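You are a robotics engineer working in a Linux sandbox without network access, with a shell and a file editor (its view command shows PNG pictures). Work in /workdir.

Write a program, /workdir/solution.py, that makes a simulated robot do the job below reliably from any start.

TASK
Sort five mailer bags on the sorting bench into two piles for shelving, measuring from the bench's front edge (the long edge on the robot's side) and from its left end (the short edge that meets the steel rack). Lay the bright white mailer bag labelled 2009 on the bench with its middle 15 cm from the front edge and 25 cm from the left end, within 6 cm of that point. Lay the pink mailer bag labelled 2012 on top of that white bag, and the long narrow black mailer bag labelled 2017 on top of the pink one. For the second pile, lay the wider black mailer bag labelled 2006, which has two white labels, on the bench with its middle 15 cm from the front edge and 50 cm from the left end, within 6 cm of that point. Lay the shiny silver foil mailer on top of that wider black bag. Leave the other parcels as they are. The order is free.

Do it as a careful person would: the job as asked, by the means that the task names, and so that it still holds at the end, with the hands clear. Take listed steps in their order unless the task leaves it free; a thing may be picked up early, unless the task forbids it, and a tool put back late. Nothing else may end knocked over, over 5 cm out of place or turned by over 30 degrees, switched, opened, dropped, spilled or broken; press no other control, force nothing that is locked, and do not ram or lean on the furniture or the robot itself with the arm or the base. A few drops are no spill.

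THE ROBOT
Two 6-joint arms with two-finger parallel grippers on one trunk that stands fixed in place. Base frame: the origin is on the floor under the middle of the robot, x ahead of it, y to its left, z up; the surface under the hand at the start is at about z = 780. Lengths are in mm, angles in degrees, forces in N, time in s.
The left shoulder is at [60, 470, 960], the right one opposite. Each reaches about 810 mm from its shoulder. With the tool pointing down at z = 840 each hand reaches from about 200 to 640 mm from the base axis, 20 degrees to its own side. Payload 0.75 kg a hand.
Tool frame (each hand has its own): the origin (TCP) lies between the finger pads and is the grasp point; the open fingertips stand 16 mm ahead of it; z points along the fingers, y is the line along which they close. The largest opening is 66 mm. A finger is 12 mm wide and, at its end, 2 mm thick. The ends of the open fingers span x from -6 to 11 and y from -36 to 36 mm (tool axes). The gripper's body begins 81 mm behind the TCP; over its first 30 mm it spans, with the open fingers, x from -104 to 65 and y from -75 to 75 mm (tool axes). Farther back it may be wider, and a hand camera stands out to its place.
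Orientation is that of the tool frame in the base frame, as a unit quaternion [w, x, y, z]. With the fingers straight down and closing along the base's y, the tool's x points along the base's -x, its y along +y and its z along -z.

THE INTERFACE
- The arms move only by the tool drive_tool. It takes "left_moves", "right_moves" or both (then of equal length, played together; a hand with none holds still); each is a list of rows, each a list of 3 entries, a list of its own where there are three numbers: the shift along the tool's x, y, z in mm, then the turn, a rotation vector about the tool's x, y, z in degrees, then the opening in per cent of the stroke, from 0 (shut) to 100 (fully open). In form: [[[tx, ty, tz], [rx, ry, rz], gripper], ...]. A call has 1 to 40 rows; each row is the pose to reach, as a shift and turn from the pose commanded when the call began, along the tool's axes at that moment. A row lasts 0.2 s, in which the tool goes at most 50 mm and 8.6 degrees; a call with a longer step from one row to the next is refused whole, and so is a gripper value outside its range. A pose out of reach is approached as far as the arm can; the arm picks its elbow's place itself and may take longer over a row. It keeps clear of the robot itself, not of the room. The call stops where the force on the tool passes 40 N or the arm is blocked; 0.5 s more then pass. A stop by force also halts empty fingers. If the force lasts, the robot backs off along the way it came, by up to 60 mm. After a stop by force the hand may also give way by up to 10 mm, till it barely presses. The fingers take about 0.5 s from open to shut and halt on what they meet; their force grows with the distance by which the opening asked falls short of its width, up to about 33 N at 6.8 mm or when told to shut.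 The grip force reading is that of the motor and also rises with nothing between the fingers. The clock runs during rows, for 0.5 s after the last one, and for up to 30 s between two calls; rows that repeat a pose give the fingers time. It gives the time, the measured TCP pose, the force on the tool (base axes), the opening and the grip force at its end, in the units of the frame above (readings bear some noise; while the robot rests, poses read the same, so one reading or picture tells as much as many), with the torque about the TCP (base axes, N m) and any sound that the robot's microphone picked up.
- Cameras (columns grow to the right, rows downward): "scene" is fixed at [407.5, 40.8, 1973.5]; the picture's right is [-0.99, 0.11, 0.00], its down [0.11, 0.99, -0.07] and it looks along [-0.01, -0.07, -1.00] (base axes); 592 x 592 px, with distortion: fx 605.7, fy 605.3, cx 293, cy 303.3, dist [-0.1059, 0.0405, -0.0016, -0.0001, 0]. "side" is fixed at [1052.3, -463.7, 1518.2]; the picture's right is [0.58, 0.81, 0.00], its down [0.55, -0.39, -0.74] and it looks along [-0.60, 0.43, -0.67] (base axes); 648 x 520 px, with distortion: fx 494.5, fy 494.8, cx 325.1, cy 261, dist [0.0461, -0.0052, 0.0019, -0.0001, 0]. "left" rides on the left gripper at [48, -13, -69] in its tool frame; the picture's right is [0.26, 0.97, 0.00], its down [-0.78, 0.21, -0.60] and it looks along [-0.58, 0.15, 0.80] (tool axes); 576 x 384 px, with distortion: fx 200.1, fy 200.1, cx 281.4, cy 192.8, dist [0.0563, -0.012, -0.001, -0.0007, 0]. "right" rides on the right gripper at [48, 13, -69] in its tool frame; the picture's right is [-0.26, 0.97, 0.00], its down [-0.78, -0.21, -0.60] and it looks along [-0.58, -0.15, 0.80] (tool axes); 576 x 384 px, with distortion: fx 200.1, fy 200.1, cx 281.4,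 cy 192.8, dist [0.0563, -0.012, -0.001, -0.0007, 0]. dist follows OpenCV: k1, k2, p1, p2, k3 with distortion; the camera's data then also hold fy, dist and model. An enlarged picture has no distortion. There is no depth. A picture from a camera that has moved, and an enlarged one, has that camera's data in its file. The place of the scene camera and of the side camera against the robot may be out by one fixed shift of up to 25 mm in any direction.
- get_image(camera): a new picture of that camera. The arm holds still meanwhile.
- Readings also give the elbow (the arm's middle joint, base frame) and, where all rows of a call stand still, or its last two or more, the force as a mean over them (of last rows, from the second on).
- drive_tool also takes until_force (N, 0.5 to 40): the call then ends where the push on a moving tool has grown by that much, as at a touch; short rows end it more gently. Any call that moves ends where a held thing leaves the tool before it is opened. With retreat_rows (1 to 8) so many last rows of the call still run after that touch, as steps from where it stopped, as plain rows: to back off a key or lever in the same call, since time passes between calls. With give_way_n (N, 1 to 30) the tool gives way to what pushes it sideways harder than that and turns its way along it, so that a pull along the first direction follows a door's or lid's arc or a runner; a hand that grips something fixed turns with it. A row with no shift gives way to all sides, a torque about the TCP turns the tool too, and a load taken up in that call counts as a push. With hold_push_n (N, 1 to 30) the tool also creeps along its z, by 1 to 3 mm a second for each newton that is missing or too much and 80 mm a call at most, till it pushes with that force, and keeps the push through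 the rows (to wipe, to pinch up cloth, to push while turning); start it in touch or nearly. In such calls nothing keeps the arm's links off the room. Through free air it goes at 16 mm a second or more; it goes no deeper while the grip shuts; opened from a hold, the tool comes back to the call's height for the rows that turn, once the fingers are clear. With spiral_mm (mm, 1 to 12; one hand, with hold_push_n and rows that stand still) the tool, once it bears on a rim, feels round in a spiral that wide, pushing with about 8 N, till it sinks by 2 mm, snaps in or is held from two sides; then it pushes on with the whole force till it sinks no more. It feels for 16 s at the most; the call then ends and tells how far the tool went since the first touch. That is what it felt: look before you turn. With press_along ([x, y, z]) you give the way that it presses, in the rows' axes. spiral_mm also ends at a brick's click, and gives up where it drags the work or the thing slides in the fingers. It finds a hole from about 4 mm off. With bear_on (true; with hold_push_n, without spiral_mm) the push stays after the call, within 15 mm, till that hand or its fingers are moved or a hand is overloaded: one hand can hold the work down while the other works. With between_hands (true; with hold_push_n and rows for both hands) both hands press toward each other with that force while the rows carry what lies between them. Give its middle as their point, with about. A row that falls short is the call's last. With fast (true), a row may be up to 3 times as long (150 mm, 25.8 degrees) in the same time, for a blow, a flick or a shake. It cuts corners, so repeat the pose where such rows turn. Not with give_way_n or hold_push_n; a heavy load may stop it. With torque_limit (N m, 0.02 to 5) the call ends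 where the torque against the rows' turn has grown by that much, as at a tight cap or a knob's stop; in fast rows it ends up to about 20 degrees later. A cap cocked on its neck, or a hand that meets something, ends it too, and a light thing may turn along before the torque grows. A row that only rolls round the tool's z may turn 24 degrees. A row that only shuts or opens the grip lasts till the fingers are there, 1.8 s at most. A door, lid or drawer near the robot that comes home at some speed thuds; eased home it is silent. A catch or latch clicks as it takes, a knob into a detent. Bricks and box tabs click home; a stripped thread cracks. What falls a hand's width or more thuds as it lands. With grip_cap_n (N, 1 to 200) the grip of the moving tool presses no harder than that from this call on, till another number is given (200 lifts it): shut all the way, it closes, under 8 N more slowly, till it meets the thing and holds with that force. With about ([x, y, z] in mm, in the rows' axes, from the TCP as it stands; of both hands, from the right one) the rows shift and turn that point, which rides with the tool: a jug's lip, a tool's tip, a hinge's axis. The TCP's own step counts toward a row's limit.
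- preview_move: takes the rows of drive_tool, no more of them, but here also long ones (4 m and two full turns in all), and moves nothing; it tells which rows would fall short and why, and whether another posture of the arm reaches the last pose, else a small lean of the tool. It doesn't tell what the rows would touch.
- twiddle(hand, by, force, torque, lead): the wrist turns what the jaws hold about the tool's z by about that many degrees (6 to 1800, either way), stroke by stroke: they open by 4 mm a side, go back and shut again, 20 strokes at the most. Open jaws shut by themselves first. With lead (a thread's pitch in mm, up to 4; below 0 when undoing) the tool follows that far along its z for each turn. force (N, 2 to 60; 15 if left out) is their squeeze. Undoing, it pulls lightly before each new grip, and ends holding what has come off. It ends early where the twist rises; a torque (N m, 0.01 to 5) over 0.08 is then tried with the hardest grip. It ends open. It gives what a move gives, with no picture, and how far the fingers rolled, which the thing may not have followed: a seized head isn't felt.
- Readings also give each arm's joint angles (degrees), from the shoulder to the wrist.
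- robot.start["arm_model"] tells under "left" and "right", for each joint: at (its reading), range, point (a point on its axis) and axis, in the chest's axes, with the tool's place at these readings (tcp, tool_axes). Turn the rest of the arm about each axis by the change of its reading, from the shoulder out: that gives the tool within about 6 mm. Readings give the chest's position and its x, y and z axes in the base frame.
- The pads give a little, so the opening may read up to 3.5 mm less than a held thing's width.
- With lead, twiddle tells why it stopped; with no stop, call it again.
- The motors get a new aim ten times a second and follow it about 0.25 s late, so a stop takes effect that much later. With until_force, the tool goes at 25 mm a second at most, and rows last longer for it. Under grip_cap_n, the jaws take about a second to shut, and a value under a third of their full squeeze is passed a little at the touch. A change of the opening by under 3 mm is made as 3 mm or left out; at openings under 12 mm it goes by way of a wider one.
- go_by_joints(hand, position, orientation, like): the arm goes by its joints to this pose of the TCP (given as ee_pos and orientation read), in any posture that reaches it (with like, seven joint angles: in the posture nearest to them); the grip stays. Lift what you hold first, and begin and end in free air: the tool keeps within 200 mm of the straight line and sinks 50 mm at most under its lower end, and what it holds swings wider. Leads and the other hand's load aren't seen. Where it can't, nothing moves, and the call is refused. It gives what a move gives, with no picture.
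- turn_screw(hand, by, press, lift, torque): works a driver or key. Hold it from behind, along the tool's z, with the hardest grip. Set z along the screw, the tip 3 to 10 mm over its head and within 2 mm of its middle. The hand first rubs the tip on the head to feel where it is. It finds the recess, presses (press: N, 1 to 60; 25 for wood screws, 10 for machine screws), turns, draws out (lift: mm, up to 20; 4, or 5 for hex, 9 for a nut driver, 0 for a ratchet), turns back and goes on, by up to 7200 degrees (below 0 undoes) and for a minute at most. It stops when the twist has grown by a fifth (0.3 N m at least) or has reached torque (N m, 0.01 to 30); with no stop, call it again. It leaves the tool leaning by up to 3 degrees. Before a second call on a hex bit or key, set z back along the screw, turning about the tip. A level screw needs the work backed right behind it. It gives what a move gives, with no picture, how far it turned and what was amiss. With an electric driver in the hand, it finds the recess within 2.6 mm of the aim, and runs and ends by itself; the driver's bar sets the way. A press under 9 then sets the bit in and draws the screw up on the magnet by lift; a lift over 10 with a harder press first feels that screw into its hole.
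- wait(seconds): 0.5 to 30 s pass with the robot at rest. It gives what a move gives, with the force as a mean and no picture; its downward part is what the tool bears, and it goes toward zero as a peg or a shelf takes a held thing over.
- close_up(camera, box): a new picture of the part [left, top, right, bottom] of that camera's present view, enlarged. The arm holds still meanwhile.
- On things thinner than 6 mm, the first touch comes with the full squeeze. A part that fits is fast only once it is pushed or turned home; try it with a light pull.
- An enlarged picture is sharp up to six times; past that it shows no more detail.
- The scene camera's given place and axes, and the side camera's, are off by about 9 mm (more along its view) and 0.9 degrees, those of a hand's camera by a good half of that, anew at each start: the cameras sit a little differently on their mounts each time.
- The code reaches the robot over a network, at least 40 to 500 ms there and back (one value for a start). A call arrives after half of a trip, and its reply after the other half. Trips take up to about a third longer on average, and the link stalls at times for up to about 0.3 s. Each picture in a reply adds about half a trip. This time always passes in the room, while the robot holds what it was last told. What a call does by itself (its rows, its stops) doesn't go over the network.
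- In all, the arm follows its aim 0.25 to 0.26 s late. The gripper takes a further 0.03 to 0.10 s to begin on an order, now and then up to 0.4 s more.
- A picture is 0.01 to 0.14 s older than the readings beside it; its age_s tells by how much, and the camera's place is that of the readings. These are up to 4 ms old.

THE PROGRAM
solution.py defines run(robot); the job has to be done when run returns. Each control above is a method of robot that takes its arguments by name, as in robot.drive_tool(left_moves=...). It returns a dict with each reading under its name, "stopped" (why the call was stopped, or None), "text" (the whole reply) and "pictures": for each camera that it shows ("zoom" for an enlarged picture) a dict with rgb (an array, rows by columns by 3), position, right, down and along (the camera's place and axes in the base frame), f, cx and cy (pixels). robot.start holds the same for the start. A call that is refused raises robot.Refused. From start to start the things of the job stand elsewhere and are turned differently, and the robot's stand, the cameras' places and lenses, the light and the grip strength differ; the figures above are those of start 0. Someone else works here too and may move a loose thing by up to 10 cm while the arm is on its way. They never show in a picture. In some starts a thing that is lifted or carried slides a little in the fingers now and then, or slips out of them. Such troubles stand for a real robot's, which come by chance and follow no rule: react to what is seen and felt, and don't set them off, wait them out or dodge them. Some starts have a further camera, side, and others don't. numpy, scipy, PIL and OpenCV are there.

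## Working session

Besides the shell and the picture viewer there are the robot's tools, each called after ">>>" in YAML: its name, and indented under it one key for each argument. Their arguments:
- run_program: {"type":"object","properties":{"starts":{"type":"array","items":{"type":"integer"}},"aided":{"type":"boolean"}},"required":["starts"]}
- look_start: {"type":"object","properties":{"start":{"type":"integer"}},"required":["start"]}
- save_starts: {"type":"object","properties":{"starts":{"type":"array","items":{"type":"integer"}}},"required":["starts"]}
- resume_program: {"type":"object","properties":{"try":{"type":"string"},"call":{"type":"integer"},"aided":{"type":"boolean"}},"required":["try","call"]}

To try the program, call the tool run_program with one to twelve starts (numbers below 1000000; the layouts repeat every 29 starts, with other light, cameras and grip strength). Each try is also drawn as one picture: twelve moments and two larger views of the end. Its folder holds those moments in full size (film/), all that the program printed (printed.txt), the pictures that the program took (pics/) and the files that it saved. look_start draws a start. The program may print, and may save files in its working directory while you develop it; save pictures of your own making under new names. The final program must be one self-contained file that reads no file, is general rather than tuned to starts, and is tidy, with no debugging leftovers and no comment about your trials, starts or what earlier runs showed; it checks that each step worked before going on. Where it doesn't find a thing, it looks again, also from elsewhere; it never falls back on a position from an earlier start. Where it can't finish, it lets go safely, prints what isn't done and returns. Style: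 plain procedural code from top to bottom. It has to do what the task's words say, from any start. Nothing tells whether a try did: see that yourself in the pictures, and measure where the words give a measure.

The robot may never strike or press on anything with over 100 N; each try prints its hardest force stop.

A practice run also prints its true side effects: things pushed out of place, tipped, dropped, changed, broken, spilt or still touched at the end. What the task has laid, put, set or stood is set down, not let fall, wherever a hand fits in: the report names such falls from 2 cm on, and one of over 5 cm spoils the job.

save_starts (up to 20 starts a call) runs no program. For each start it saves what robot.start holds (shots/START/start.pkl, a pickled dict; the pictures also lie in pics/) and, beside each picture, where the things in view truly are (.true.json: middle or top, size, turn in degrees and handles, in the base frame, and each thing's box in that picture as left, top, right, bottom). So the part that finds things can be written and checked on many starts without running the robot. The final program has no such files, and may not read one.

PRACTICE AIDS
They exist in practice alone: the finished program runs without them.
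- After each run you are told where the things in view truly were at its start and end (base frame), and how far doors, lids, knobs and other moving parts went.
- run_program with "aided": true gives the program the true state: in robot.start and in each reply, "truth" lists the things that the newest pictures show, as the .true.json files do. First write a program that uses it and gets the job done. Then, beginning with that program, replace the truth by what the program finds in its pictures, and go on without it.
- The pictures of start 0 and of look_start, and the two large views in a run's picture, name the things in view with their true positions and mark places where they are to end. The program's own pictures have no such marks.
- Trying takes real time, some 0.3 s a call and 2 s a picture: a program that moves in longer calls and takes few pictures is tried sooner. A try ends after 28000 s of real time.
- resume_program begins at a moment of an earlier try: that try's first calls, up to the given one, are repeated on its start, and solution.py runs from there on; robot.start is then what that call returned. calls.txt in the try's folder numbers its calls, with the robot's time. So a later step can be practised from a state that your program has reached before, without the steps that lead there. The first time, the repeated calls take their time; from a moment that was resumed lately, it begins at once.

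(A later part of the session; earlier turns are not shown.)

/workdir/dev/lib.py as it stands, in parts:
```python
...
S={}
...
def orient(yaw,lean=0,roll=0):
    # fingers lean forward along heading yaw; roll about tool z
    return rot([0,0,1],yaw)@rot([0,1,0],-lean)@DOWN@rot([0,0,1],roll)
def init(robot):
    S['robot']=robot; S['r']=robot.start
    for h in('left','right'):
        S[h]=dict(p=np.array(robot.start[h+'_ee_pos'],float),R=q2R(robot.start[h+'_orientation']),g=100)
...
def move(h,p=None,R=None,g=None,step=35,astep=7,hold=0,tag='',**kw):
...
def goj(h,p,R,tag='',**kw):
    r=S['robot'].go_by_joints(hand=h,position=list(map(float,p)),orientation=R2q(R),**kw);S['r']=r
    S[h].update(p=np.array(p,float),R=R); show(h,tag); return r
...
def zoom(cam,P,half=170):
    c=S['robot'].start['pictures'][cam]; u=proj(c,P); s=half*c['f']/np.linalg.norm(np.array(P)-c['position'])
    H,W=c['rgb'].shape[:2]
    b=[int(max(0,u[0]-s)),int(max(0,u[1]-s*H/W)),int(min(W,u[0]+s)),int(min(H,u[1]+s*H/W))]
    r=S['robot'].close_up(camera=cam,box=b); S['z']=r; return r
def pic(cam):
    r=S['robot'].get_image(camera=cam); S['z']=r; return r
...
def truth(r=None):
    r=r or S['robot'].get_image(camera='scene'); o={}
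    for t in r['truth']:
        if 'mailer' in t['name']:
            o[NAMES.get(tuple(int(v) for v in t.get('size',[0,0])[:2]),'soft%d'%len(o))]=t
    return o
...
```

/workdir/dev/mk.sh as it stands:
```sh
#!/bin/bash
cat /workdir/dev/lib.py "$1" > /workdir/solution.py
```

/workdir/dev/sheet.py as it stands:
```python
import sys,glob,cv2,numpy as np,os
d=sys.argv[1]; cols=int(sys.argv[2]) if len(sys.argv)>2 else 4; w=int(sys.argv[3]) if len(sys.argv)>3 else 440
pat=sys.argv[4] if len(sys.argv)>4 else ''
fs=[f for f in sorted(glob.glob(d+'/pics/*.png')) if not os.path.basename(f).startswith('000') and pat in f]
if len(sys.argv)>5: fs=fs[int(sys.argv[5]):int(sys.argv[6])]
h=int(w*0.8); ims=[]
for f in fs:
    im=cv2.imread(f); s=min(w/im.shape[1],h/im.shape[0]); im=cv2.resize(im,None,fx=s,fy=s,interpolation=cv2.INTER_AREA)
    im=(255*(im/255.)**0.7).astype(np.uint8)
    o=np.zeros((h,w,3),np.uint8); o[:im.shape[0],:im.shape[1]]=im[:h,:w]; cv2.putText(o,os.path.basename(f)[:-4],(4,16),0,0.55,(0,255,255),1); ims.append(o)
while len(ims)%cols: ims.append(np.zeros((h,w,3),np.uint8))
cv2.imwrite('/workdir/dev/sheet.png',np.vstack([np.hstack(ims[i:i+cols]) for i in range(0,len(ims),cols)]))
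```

View /workdir/dev/m.png

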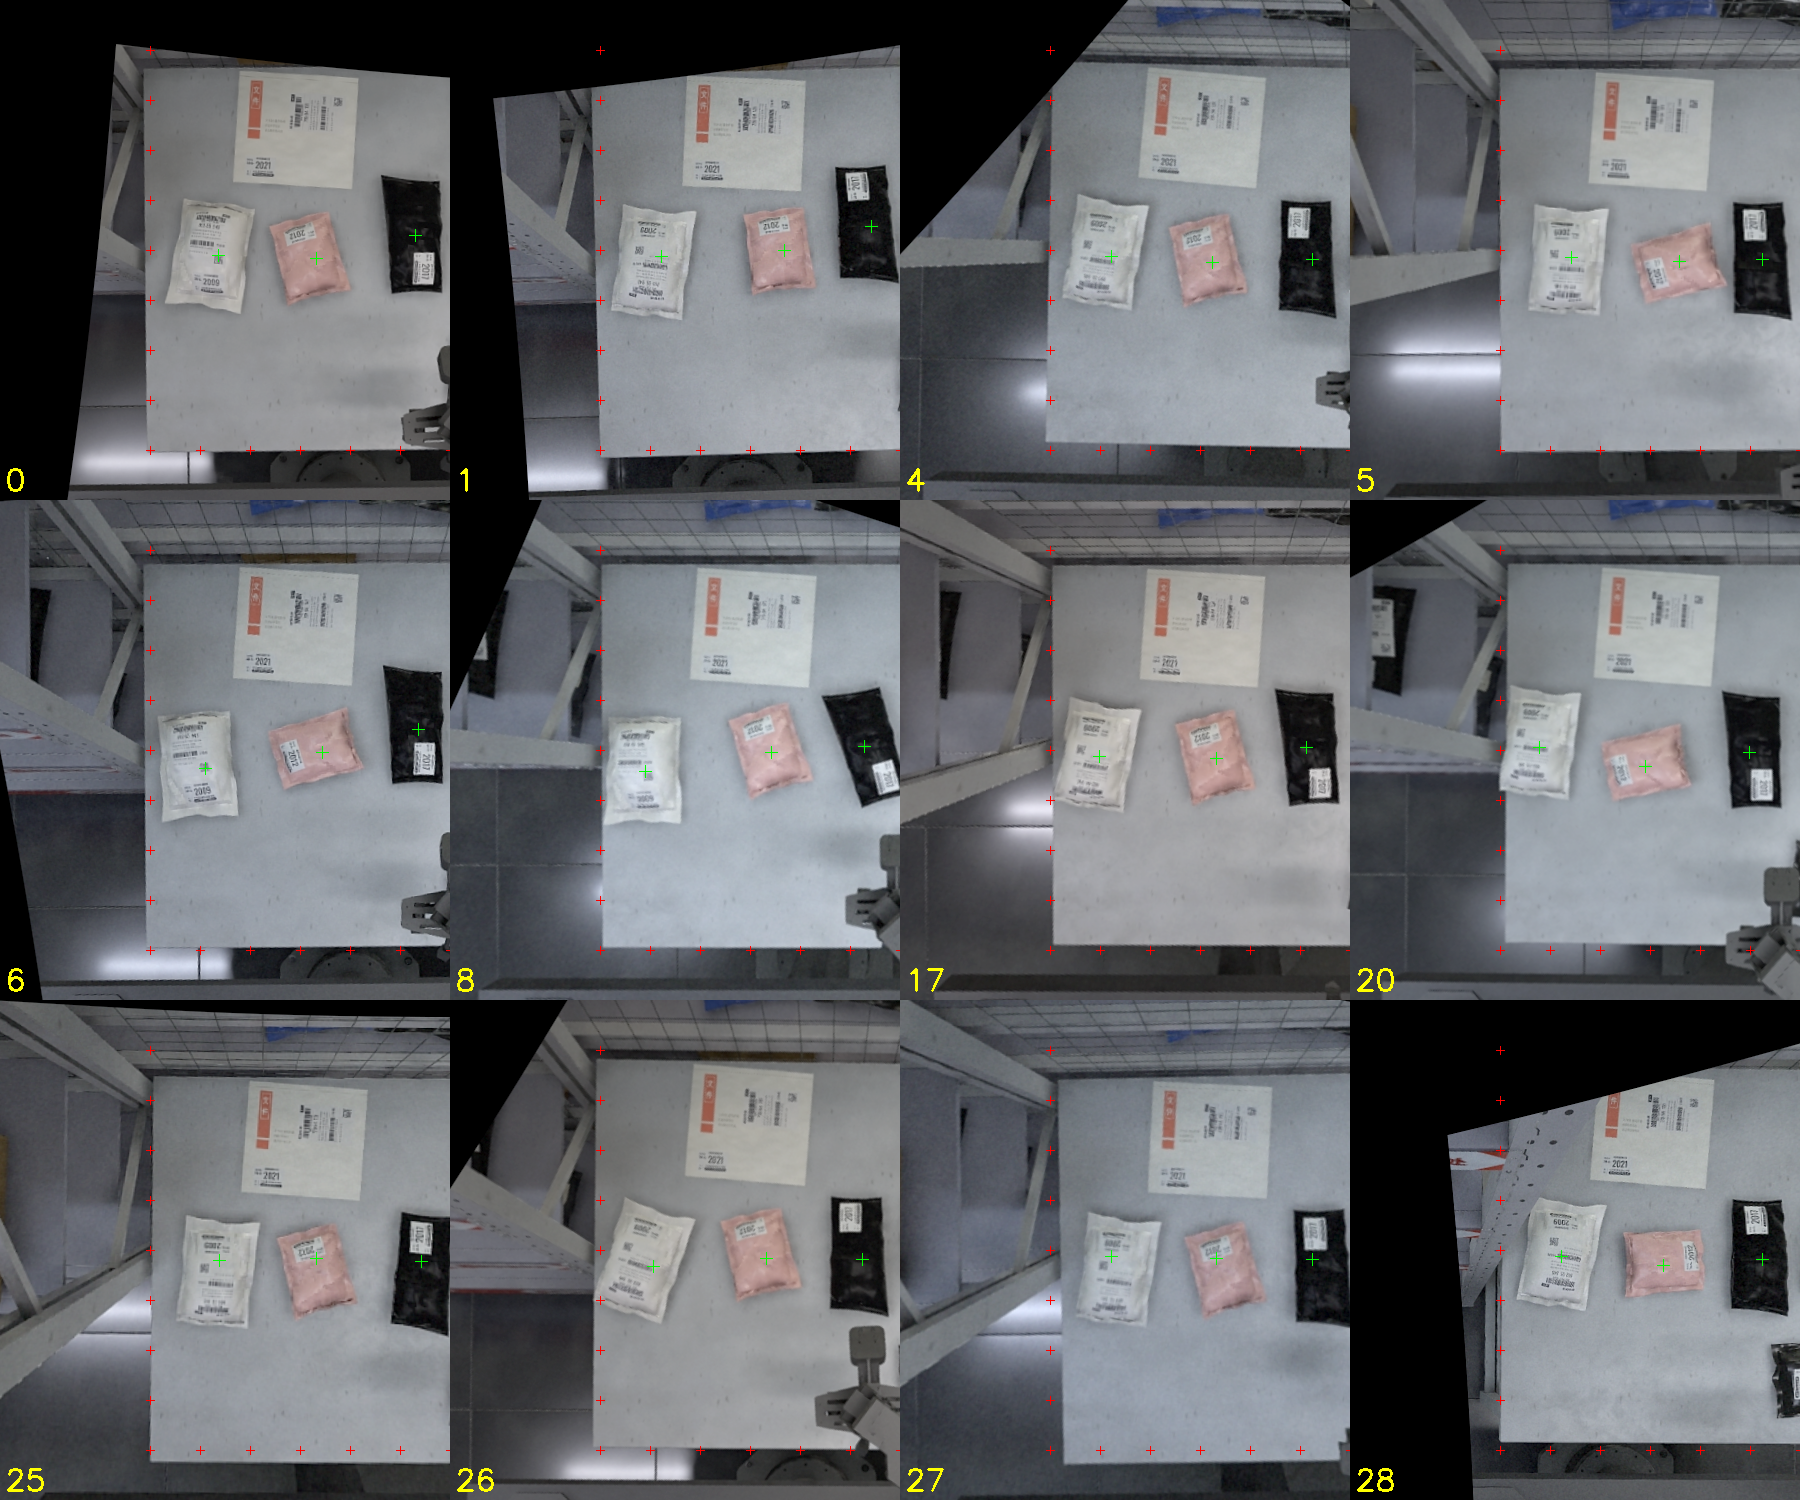

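```bash
cd /workdir; cat >> dev/lib.py <<'EOF'
SH={'left':np.array([60,470,960.]),'right':np.array([60,-470,960.])}
def heading(h,p): return np.degrees(np.arctan2(p[1]-SH[h][1],p[0]-SH[h][0]))
def need_lean(h,p,lim=592):
    d=np.hypot(*(np.array(p[:2])-SH[h][:2]))
    for a in range(0,70):
        t=np.radians(a)
        if np.hypot(d-200*np.sin(t),p[2]+200*np.cos(t)-960)<=lim: return a
    return 70
def near(r,xy):
    c=[t for t in r['truth'] if 'mailer' in t['name']]
    t=min(c,key=lambda t:np.hypot(t['centre'][0]-xy[0],t['centre'][1]-xy[1])); return t
def allshow(r):
    for t in r['truth']:
        if 'mailer' in t['name'] and 'corners' in t: print('      TRUE',t['name'],t['centre'],'top',t['top_z'],'corners',t['corners'])
def sync(h):
    goj(h,S[h]['p'],S[h]['R'],'sync')
EOF
cat > dev/e2.py <<'EOF'
def run(robot):
    init(robot)
    T=truth(robot.start)
    b=[t for t in robot.start['truth'] if 'bench' in t['name']][0]
    c0=np.array([b['top'][0]-130,b['top'][1]+850]); t1=c0+[150,-250]; t2=c0+[150,-500]
    PARK={'left':[250,640,1020],'right':[250,-640,1020]}
    def park(h):
        p=PARK[h]; move(h,p,orient(heading(h,p)),100,tag='park')
    for h in PARK: park(h)
    for h in PARK: sync(h)
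    for name,tgt,base in [('wide',t2,0),('foil',t2,40),('white',t1,0),('pink',t1,45),('long',t1,78)]:
        print('=====',name)
        c=np.array(T[name]['centre'][:2])
        h=min(SH,key=lambda h:max(np.hypot(*(c-SH[h][:2])),np.hypot(*(tgt-SH[h][:2]))))
        lean=max(need_lean(h,[*c,800]),need_lean(h,[*c,890]),need_lean(h,[*tgt,800+base]),need_lean(h,[*tgt,860+base]))
        print(h,'lean',lean)
        R=orient(heading(h,c),lean); tip=R[:,2]*16
        G=np.array([*c,780])-tip
        move(h,[*G[:2],960],orient(heading(h,c),max(lean,need_lean(h,[*c,960]))),100,tag='over')
        move(h,G+[0,0,80],R,100,tag='hover')
        move(h,G+[0,0,0],R,100,step=8,hold=1,tag='press')
        allshow(zoom('side',[*c,820],200))
        move(h,None,None,0,hold=4,tag='shut')
        move(h,G+[0,0,60+base],R,0,step=12,tag='lift')
        allshow(zoom('side',[*c,860],200)); pic(h)
        R=orient(heading(h,tgt),lean); tip=R[:,2]*16
        G=np.array([*tgt,780+base+12])-tip
        move(h,G+[0,0,50],R,0,step=20,astep=4,tag='carry')
        allshow(zoom('side',[*tgt,860],200))
        move(h,G,R,0,step=8,hold=1,tag='lower')
        allshow(zoom('side',[*tgt,860],200))
        move(h,None,None,100,hold=4,tag='open')
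        move(h,G+[0,0,80]-R[:,2]*20,R,100,step=12,tag='up')
        move(h,[*(0.75*G[:2]+0.25*SH[h][:2]),1030],orient(heading(h,tgt),lean/2),100,tag='up2')
        park(h)
        allshow(zoom('side',[*tgt,860],200))
    pic('scene')
EOF
dev/mk.sh dev/e2.py
```

```text
(no output)
```

>>> run_program:
  starts: [0]
  aided: true

```text
start 0: the program ran to its end; ended at 157 s after 90 calls; force stops 0; side effects: mailer bag was let fall 5 cm into its place; mailer bag was let fall 3 cm into its place; picture: runs/006_start0/film.png
truly, at the start (base frame, mm): mailer bag middle [625.0, 263.0, 807.0], turned 90.0 degrees; sorting bench front top [365.0, -450.0, 780.0], turned -90.0 degrees; mailer bag middle [618.0, 68.0, 800.0], turned -90.0 degrees; mailer bag middle [665.0, -131.0, 805.0], turned -179.0 degrees; mailer bag middle [379.0, -301.0, 803.0], turned 0.0 degrees; foil mailer middle [599.0, -306.0, 799.0], turned -10.0 degrees; parcel box middle [740.0, 680.0, 1179.0], turned -92.0 degrees
truly, at the end (base frame, mm): mailer bag middle [331.0, 160.0, 796.0]; sorting bench front top [365.0, -450.0, 780.0], turned -90.0 degrees; mailer bag middle [593.0, 167.0, 794.0]; mailer bag middle [371.0, 143.0, 836.0]; mailer bag middle [367.0, -101.0, 795.0]; foil mailer middle [370.0, -104.0, 828.0]; parcel box middle [610.0, -615.0, 810.0], turned -94.0 degrees; parcel box middle [600.0, -475.0, 815.0], turned -84.0 degrees
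truly, parts that move: flat kitchen scale tare button slides from 0 (shut) to 2 (open) mm: -0 at the start, -0 to -0 on the way, -0 at the end
ld thing left the tool; the commanded pose is now the measured one
      ['stopped in row 2 (right hand): the held thing left the tool; the commanded pose is now the measured one']
      TRUE mailer bag [331.0, 160.0, 796.0] top 832.0 corners [[456.0, 128.0, 784.0], [318.0, 288.0, 805.0], [200.0, 186.0, 791.0], [332.0, 41.0, 785.0]]
      TRUE mailer bag [593.0, 167.0, 794.0] top 819.0 corners [[695.0, 157.0, 790.0], [588.0, 278.0, 803.0], [489.0, 176.0, 790.0], [606.0, 61.0, 781.0]]
      TRUE mailer bag [371.0, 142.0, 836.0] top 874.0 corners [[474.0, 153.0, 806.0], [418.0, 257.0, 791.0], [263.0, 111.0, 865.0], [319.0, 28.0, 870.0]]
      TRUE mailer bag [367.0, -101.0, 795.0] top 821.0 corners [[485.0, -126.0, 795.0], [378.0, 27.0, 786.0], [245.0, -70.0, 788.0], [359.0, -230.0, 806.0]]
      TRUE foil mailer [370.0, -104.0, 828.0] top 851.0 corners [[455.0, -120.0, 818.0], [423.0, 0.0, 827.0], [277.0, -90.0, 822.0], [313.0, -206.0, 830.0]]
open       t=148.5 right cmd[380.6 138.5 912.2] p[380.1 138.4 912.6] d[-0.5 -0.1  0.4] dR[ 0.   0.2 -0. ] F[3.5 7.1 2.2] op 65.9 gf 0.1 j[62.2 49.8  0.  47.4  0.4 45.2  0. ] stop=None
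up         t=150.3 right cmd[374.5 129.9 978. ] p[376.3 128.9 960.2] d[  1.8  -1.  -17.8] dR[-0.8  0.5 -0. ] F[ 6.5 12.8 -3.5] op 65.9 gf 0.1 j[62.2 45.   0.  47.4  0.  49.6 -0.2] stop=None
up2        t=151.9 right cmd[ 300.2  -11.7 1030. ] p[ 300.3   -9.1 1021.8] d[ 0.1  2.6 -8.2] dR[ 0.4 -0.3  0.1] F[ 9.  18.8  3.8] op 65.9 gf 0.1 j[62.5 18.6  0.  74.5 -0.1 66.9 -0.1] stop=None
park       t=156.3 right cmd[ 250. -640. 1020.] p[ 245.9 -637.6 1006.4] d[ -4.1   2.4 -13.6] dR[ 2.9 -0.7  0.3] F[-8.   8.2 -4.9] op 65.9 gf 0.1 j[-44.1 -18.5   0.  119.6   2.6  80.5  -3.1] stop=None
      TRUE mailer bag [331.0, 160.0, 796.0] top 832.0 corners [[456.0, 128.0, 784.0], [318.0, 288.0, 805.0], [200.0, 186.0, 791.0], [332.0, 41.0, 785.0]]
      TRUE mailer bag [593.0, 167.0, 794.0] top 819.0 corners [[695.0, 157.0, 790.0], [588.0, 278.0, 803.0], [489.0, 176.0, 790.0], [606.0, 61.0, 781.0]]
      TRUE mailer bag [371.0, 143.0, 836.0] top 875.0 corners [[474.0, 154.0, 805.0], [417.0, 258.0, 789.0], [262.0, 110.0, 865.0], [320.0, 28.0, 870.0]]
      TRUE mailer bag [367.0, -101.0, 795.0] top 821.0 corners [[485.0, -126.0, 795.0], [378.0, 27.0, 786.0], [245.0, -70.0, 788.0], [359.0, -230.0, 806.0]]
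      TRUE foil mailer [370.0, -104.0, 828.0] top 851.0 corners [[455.0, -120.0, 818.0], [423.0, 0.0, 827.0], [277.0, -90.0, 822.0], [313.0, -206.0, 830.0]]
```

```bash
cd /workdir; python3 dev/sheet.py runs/006_start0 5 380; grep -v TRUE runs/006_start0/printed.txt | cut -c1-250
```

```text
park       t=1.8 left cmd[ 250.  640. 1020.] p[ 250.9  642.4 1018.5] d[ 0.9  2.4 -1.5] dR[-0.5  0.4 -0.5] F[9.4 7.9 4.5] op 65.9 gf 0.0 j[-42.1 -18.2   0.  116.9   0.1  82.   -0.9] stop=None
park       t=5.4 right cmd[ 250. -640. 1020.] p[ 245.9 -634.6 1014.4] d[-4.1  5.4 -5.6] dR[ 1.5  0.  -0. ] F[-8.4  8.  -5.5] op 65.9 gf 0.1 j[-42.4 -19.5   0.  118.8   1.1  81.7  -0.8] stop=None
sync       t=6.2 left cmd[ 250.  640. 1020.] p[ 249.9  641.3 1016.9] d[-0.1  1.3 -3.1] dR[-0.5  0.6  0. ] F[1.1 3.7 1.1] op 65.9 gf 0.1 j[-42.  -18.4   0.  117.3   0.   81.8  -0.2] stop=None
sync       t=7.0 right cmd[ 250. -640. 1020.] p[ 247.  -637.7 1015.3] d[-3.   2.3 -4.7] dR[ 0.6  0.6 -0.1] F[-8.5  6.4 -8. ] op 65.9 gf 0.1 j[-41.9 -19.1   0.  118.3   0.   81.7   0.1] stop=None
===== wide
right lean 0
over       t=9.8 right cmd[ 379. -301.  960.] p[ 372.8 -303.5  955.8] d[-6.2 -2.5 -4.2] dR[-0.6  0.9 -0.5] F[-12.   -6.7  -2.9] op 65.9 gf 0.1 j[ 28.    3.1   0.  106.6   0.   71.5   0.7] stop=None
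hover      t=11.0 right cmd[ 379. -301.  876.] p[ 379.6 -300.4  878.9] d[0.6 0.6 2.9] dR[-0.2  0.2 -0. ] F[3.1 2.4 6.8] op 65.9 gf 0.1 j[ 28.   10.4   0.  113.   -0.1  56.9   0.1] stop=None
press      t=13.8 right cmd[ 379. -301.  796.] p[ 383.2 -298.2  803.6] d[4.2 2.8 7.6] dR[ 0.3 -0.8 -0. ] F[ 5.4  3.1 17.1] op 65.6 gf 0.0 j[ 28.   19.9   0.  116.9  -0.1  42.5   0.2] stop=None
shut       t=17.1 right cmd[ 379. -301.  796.] p[ 383.8 -298.1  802.6] d[4.8 2.9 6.6] dR[ 0.7 -0.9  0.2] F[ 0.8  0.6 15.9] op 7.3 gf 22.6 j[ 27.9  19.9   0.  117.1   0.2  41.8  -0.4] stop=None
lift       t=19.2 right cmd[ 379. -301.  856.] p[ 372.  -304.3  841. ] d[ -7.   -3.3 -15. ] dR[-1.4  2.4 -0. ] F[ 2.5  0.7 -9.6] op 1.9 gf 33.1 j[ 28.   14.8   0.  115.6  -0.1  52.4   0.1] stop=None
carry      t=22.4 right cmd[ 385. -100.  858.] p[ 379.  -104.2  851.2] d[-6.  -4.2 -6.8] dR[-0.9  0.7 -0.3] F[-13.7 -15.7  -2. ] op 0.5 gf 32.2 j[48.9 33.9  0.  80.8 -0.1 66.5  0.5] stop=None
lower      t=24.7 right cmd[ 385. -100.  808.] p[384.9 -97.7 812.9] d[-0.1  2.3  4.9] dR[ 0.5 -0.2 -0. ] F[ 1.9  3.9 11.5] op 1.1 gf 32.8 j[48.8 38.   0.  81.4  0.2 60.3 -0.1] stop=None
open       t=27.0 right cmd[ 385. -100.  808.] p[384.4 -99.2 808.4] d[-0.6  0.8  0.4] dR[-0.2  0.2 -0. ] F[-1.5 -1.2  6.1] op 64.8 gf 0.0 j[48.9 38.5  0.  81.4  0.  60.3  0.1] stop=None
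up         t=29.4 right cmd[ 385. -100.  908.] p[ 380.6 -103.7  881.6] d[ -4.4  -3.7 -26.4] dR[-2.6  2.2  0.1] F[-2.7 -3.2 -8.4] op 65.9 gf 0.0 j[48.8 33.4  0.  75.4 -0.1 74.6  0. ] stop=None
up2        t=31.0 right cmd[ 303.8 -192.5 1030. ] p[ 306.2 -190.  1018.2] d[  2.4   2.5 -11.8] dR[-1.3  0.9 -0. ] F[10.2 12.3  3. ] op 65.9 gf 0.2 j[48.7  4.1  0.  93.  -0.1 84.5 -0.1] stop=None
park       t=34.2 right cmd[ 250. -640. 1020.] p[ 247.  -636.7 1017.5] d[-3.   3.3 -2.5] dR[0.6 0.7 0.2] F[-8.3  6.6 -5.3] op 65.9 gf 0.1 j[-41.7 -19.2   0.  118.    0.   82.2  -0.1] stop=None
===== foil
right lean 0
over       t=37.7 right cmd[ 599. -306.  960.] p[ 597.6 -307.4  953.6] d[-1.4 -1.4 -6.4] dR[-0.2  0.9 -0.6] F[-30.4  -9.2  -7.9] op 65.9 gf 0.1 j[16.8 46.8  0.  37.2  0.1 94.9  0.4] stop=None
hover      t=38.8 right cmd[ 599. -306.  876.] p[ 599.5 -305.1  872.3] d[ 0.5  0.9 -3.7] dR[-0.2  0.4  0.1] F[6.8 1.6 5.8] op 65.9 gf 0.1 j[17.  49.9  0.  46.9  0.  83.7  0. ] stop=None
press      t=41.6 right cmd[ 599. -306.  796.] p[ 600.3 -304.6  803.3] d[1.3 1.4 7.3] dR[ 0.2 -0.6 -0.2] F[ 8.6  3.5 13. ] op 65.9 gf 0.1 j[17.  53.4  0.  53.7  0.  72.4  0.2] stop=None
shut       t=44.9 right cmd[ 599. -306.  796.] p[ 600.6 -306.8  801. ] d[ 1.6 -0.8  5. ] dR[-0.  -0.5 -0.4] F[-10.4  -4.   10.8] op 6.2 gf 20.9 j[16.9 53.6  0.  53.7 -0.3 72.4  0.3] stop=None
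lift       t=47.3 right cmd[ 599. -306.  896.] p[ 591.8 -308.3  862.6] d[ -7.2  -2.3 -33.4] dR[-1.   3.3 -0. ] F[-4.4 -1.3 -9.5] op 3.2 gf 32.2 j[16.9 51.   0.  46.7  0.  85.8  0. ] stop=None
carry      t=51.1 right cmd[ 385. -100.  898.] p[ 384.9 -104.2  875. ] d[ -0.1  -4.2 -23. ] dR[-1.9  1.7 -0.3] F[11.3 11.3 -3.6] op 1.1 gf 33.0 j[48.4 33.7  0.  76.2  0.  72.7 -0.1] stop=None
lower      t=53.4 right cmd[ 385. -100.  848.] p[ 386.1 -101.1  848.9] d[ 1.1 -1.1  0.9] dR[-0.3  0.1 -0. ] F[2.5 1.5 7.2] op 2.2 gf 33.2 j[48.5 34.8  0.  79.6 -0.1 66.   0. ] stop=None
open       t=55.5 right cmd[ 385. -100.  848.] p[ 384.6 -101.6  845.1] d[-0.4 -1.6 -2.9] dR[-0.3  0.5 -0.2] F[1.8 2.3 5.2] op 65.6 gf 0.1 j[48.5 35.1  0.  79.9  0.1 65.7  0. ] stop=None
up         t=57.9 right cmd[ 385. -100.  948.] p[ 382.1 -104.   921.1] d[ -2.9  -4.  -26.9] dR[-2.1  2.2 -0.1] F[-2.8 -3.  -9.3] op 65.9 gf 0.1 j[48.6 31.1  0.  71.6  0.2 80.5  0. ] stop=None
up2        t=59.5 right cmd[ 303.8 -192.5 1030. ] p[ 306.2 -186.8 1016.7] d[  2.4   5.7 -13.3] dR[-1.   1.1 -0.2] F[11.5 12.2  3.5] op 65.9 gf 0.2 j[48.9  4.5  0.  92.7  0.1 84.3  0.3] stop=None
park       t=62.7 right cmd[ 250. -640. 1020.] p[ 246.2 -635.9 1011.6] d[-3.8  4.1 -8.4] dR[0.6 0.7 0.2] F[-7.4  7.5 -5.6] op 65.9 gf 0.0 j[-41.7 -19.2   0.  119.1   0.   81.2  -0.2] stop=None
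===== white
left lean 7
over       t=66.8 left cmd[623.2 263.7 960. ] p[622.9 265.9 953.1] d[-0.3  2.2 -6.9] dR[0.4 1.2 0.4] F[-28.1  10.1  -6.4] op 65.9 gf 0.1 j[19.9 46.5  0.  38.6  0.1 83.1  0.1] stop=None
hover      t=68.1 left cmd[623.2 263.7 875.9] p[621.3 265.2 867. ] d[-1.9  1.5 -8.9] dR[0.4 1.1 0.2] F[-16.    5.5   1.6] op 65.9 gf 0.1 j[20.  54.2  0.  40.   0.  80.1  0. ] stop=None
press      t=70.8 left cmd[623.2 263.7 795.9] p[626.9 263.2 809.1] d[ 3.7 -0.5 13.2] dR[-0.5 -1.2  0.1] F[ 6.1 -1.5 16.1] op 65.6 gf 0.0 j[20.  56.4  0.  47.1  0.  68.2  0. ] stop=None
shut       t=74.2 left cmd[623.2 263.7 795.9] p[625.5 260.8 804.2] d[ 2.3 -2.9  8.3] dR[-0.5 -1.1  0. ] F[ 8.8 -3.3 14. ] op 7.6 gf 17.4 j[20.3 56.8  0.  47.2  0.1 68.   0.1] stop=None
lift       t=75.8 left cmd[623.2 263.7 855.9] p[614.7 265.4 821.8] d[ -8.5   1.7 -34.1] dR[1.1 3.  0.1] F[-7.6  2.2 -8.4] op 6.5 gf 14.7 j[20.3 56.5  0.  44.   0.  75.7  0.1] stop=None
carry      t=79.4 left cmd[383.6 151.4 857.9] p[379.3 156.2 836.5] d[ -4.3   4.8 -21.4] dR[2.  2.2 0.1] F[ 14.2 -11.8  -7.4] op 6.8 gf 15.2 j[44.4 26.   0.  98.   0.2 52.1 -0.1] stop=None
lower      t=81.7 left cmd[383.6 151.4 807.9] p[383.9 151.6 808.8] d[0.3 0.2 0.9] dR[-0.1  0.1  0.3] F[ 0.4  0.4 10.9] op 7.0 gf 15.5 j[ 44.5  28.6   0.  100.2   0.2  44.3  -0.1] stop=None
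open       t=89.1 left cmd[383.6 151.4 807.9] p[383.6 149.9 810.4] d[-0.  -1.5  2.5] dR[-0.1 -0.   0.2] F[-1.6  0.4  2.2] op 61.6 gf 0.0 j[44.6 28.5  0.  99.9  0.1 44.5  0. ] stop=None
up         t=91.5 left cmd[381.9 153.1 907.7] p[377.5 157.6 881. ] d[ -4.4   4.5 -26.7] dR[2.1 2.4 0.1] F[  0.8  -1.4 -11.7] op 65.1 gf 0.1 j[44.5 21.5  0.  95.7  0.1 59.1 -0.1] stop=None
up2        t=93.1 left cmd[ 302.7  231.  1030. ] p[ 307.3  227.3 1015.1] d[  4.6  -3.7 -14.9] dR[ 1.2  1.2 -0. ] F[  9.5 -10.9   1.9] op 65.9 gf 0.2 j[ 44.5  -3.    0.  102.2   0.   79.   -0.1] stop=None
park       t=96.3 left cmd[ 250.  640. 1020.] p[ 246.   633.4 1018.7] d[-4.  -6.6 -1.3] dR[-0.6  0.6 -0.3] F[-7.6 -6.7 -4.2] op 65.9 gf 0.1 j[-41.3 -19.9   0.  118.3   0.   82.5   0. ] stop=None
===== pink
left lean 32
over       t=101.0 left cmd[611.1  73.  960. ] p[609.6  77.9 950.5] d[-1.5  4.9 -9.5] dR[0.9 0.9 0.3] F[-21.5  15.2  -3.7] op 65.9 gf 0.0 j[35.6 46.5  0.  45.6 -0.3 52.2  0.1] stop=None
hover      t=102.2 left cmd[611.1  73.  873.6] p[608.1  77.5 863.8] d[-3.   4.5 -9.8] dR[0.9 1.1 0.1] F[-21.7  16.   -0.2] op 65.9 gf 0.0 j[35.6 53.9  0.  46.2  0.  49.4 -0.1] stop=None
press      t=104.9 left cmd[611.1  73.  793.6] p[612.   72.7 799.9] d[ 0.9 -0.3  6.3] dR[-0.1 -0.3  0. ] F[ 2.4 -1.7 10.3] op 65.9 gf 0.0 j[35.7 59.2  0.  48.9 -0.1 39.5  0. ] stop=None
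shut       t=107.0 left cmd[611.1  73.  793.6] p[617.4  79.8 798.6] d[6.3 6.8 5. ] dR[ 0.2 -0.7  0.5] F[-2.5  5.4  9.2] op 0.0 gf 25.7 j[35.1 59.4  0.  49.  -0.6 39.2  0. ] stop=None
lift       t=109.4 left cmd[611.1  73.  898.6] p[605.8  77.3 855.4] d[ -5.3   4.3 -43.2] dR[2.5 3.  0.1] F[ 1.9 -0.6 -8.2] op 0.0 gf 26.4 j[35.9 55.9  0.  43.1 -0.5 52.9  0.2] stop=None
carry      t=112.8 left cmd[379.  155.9 900.6] p[378.7 157.6 881.6] d[ -0.3   1.7 -19. ] dR[1.6 1.7 0.3] F[12.1 -9.2 -4.1] op 0.0 gf 25.9 j[ 44.5  10.7   0.  118.3  -0.1  21.4   0.2] stop=None
lower      t=115.1 left cmd[379.  155.9 850.6] p[377.6 156.9 848. ] d[-1.4  1.  -2.6] dR[0.3 0.3 0.2] F[-0.7  1.2  6.4] op 0.0 gf 26.1 j[ 44.6  14.7   0.  121.5  -0.4  12.2   0.5] stop=None
open       t=117.6 left cmd[379.  155.9 850.6] p[378.3 156.8 848.4] d[-0.7  0.9 -2.2] dR[0.  0.2 0.3] F[ 4.6 -2.8  1.6] op 65.9 gf 0.0 j[ 44.6  14.8   0.  121.6  -0.7  11.8   1. ] stop=None
up         t=120.0 left cmd[371.4 163.4 947.5] p[366.8 166.9 926.6] d[ -4.6   3.5 -20.9] dR[ 1.9  2.  -0.1] F[ 0.7  0.  -9.6] op 65.9 gf 0.0 j[ 44.6   3.3   0.  117.8   0.3  29.7  -0.3] stop=None
up2        t=121.4 left cmd[ 299.2  234.5 1030. ] p[ 296.7  237.3 1017.6] d[ -2.5   2.8 -12.4] dR[ 1.5  1.6 -0.1] F[ 1.1 -2.2 -7.6] op 65.9 gf 0.0 j[ 44.5 -13.2   0.  113.6   0.1  65.9  -0.2] stop=None
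park       t=124.6 left cmd[ 250.  640. 1020.] p[ 250.6  638.9 1013.9] d[ 0.6 -1.1 -6.1] dR[-0.6  0.3 -0.6] F[-7.9 -6.6 -5.6] op 65.9 gf 0.0 j[-41.8 -18.6   0.  118.1   0.3  81.1  -0.6] stop=None
===== long
right lean 39
over       t=129.1 right cmd[ 656.2 -135.9  960. ] p[ 654.8 -140.2  949.5] d[ -1.4  -4.3 -10.5] dR[-0.9  1.2 -0.3] F[-26.4 -14.4  -5.2] op 65.9 gf 0.1 j[29.1 46.5  0.  46.4 -0.3 49.5  0.1] stop=None
hover      t=130.3 right cmd[ 656.2 -135.9  872.4] p[ 654.5 -139.   868.5] d[-1.7 -3.1 -3.9] dR[-0.5  0.6 -0.1] F[6.8 2.5 5.1] op 65.9 gf 0.0 j[29.2 50.1  0.  55.6 -0.2 36.1  0. ] stop=None
press      t=133.1 right cmd[ 656.2 -135.9  792.4] p[ 660.9 -134.5  804.6] d[ 4.7  1.4 12.2] dR[ 0.4 -1.4  0. ] F[ 3.3  1.3 13. ] op 65.9 gf 0.0 j[29.2 56.7  0.  56.6 -0.3 26.5  0. ] stop=None
shut       t=136.4 right cmd[ 656.2 -135.9  792.4] p[ 660.4 -132.8  801.6] d[4.2 3.1 9.2] dR[ 0.9 -1.2 -0. ] F[ 0.2 -0.2 10.5] op 6.2 gf 21.0 j[29.3 57.   0.  56.6  0.2 25.9  0. ] stop=None
lift       t=139.4 right cmd[ 656.2 -135.9  930.4] p[ 649.2 -139.5  882.9] d[ -7.   -3.6 -47.5] dR[-2.1  3.6 -0.1] F[ -4.   -1.5 -11. ] op 1.4 gf 33.9 j[29.3 49.9  0.  51.9 -0.2 43.4  0.2] stop=None
carry      t=144.2 right cmd[380.3 141.1 932.4] p[380.  136.6 917.5] d[ -0.3  -4.5 -14.9] dR[-1.2  0.8 -0.2] F[-17.  -29.7  -4.5] op 0.8 gf 33.1 j[62.2 49.3  0.  47.3  0.1 45.9  0. ] stop=None
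lower      t=146.0 right cmd[380.3 141.1 882.4] p[380.6 138.5 912.2] d[ 0.3 -2.6 29.8] dR[-0.9  0.8 -0.3] F[-12.7 -24.   -3.6] op 0.0 gf 25.8 j[62.2 49.8  0.  47.5  0.2 44.9  0. ] stop=stopped in row 2 (right hand): the held thing left the tool; the 
      ['stopped in row 2 (right hand): the held thing left the tool; the commanded pose is now the measured one']
open       t=148.5 right cmd[380.6 138.5 912.2] p[380.1 138.4 912.6] d[-0.5 -0.1  0.4] dR[ 0.   0.2 -0. ] F[3.5 7.1 2.2] op 65.9 gf 0.1 j[62.2 49.8  0.  47.4  0.4 45.2  0. ] stop=None
up         t=150.3 right cmd[374.5 129.9 978. ] p[376.3 128.9 960.2] d[  1.8  -1.  -17.8] dR[-0.8  0.5 -0. ] F[ 6.5 12.8 -3.5] op 65.9 gf 0.1 j[62.2 45.   0.  47.4  0.  49.6 -0.2] stop=None
up2        t=151.9 right cmd[ 300.2  -11.7 1030. ] p[ 300.3   -9.1 1021.8] d[ 0.1  2.6 -8.2] dR[ 0.4 -0.3  0.1] F[ 9.  18.8  3.8] op 65.9 gf 0.1 j[62.5 18.6  0.  74.5 -0.1 66.9 -0.1] stop=None
park       t=156.3 right cmd[ 250. -640. 1020.] p[ 245.9 -637.6 1006.4] d[ -4.1   2.4 -13.6] dR[ 2.9 -0.7  0.3] F[-8.   8.2 -4.9] op 65.9 gf 0.1 j[-44.1 -18.5   0.  119.6   2.6  80.5  -3.1] stop=None
```

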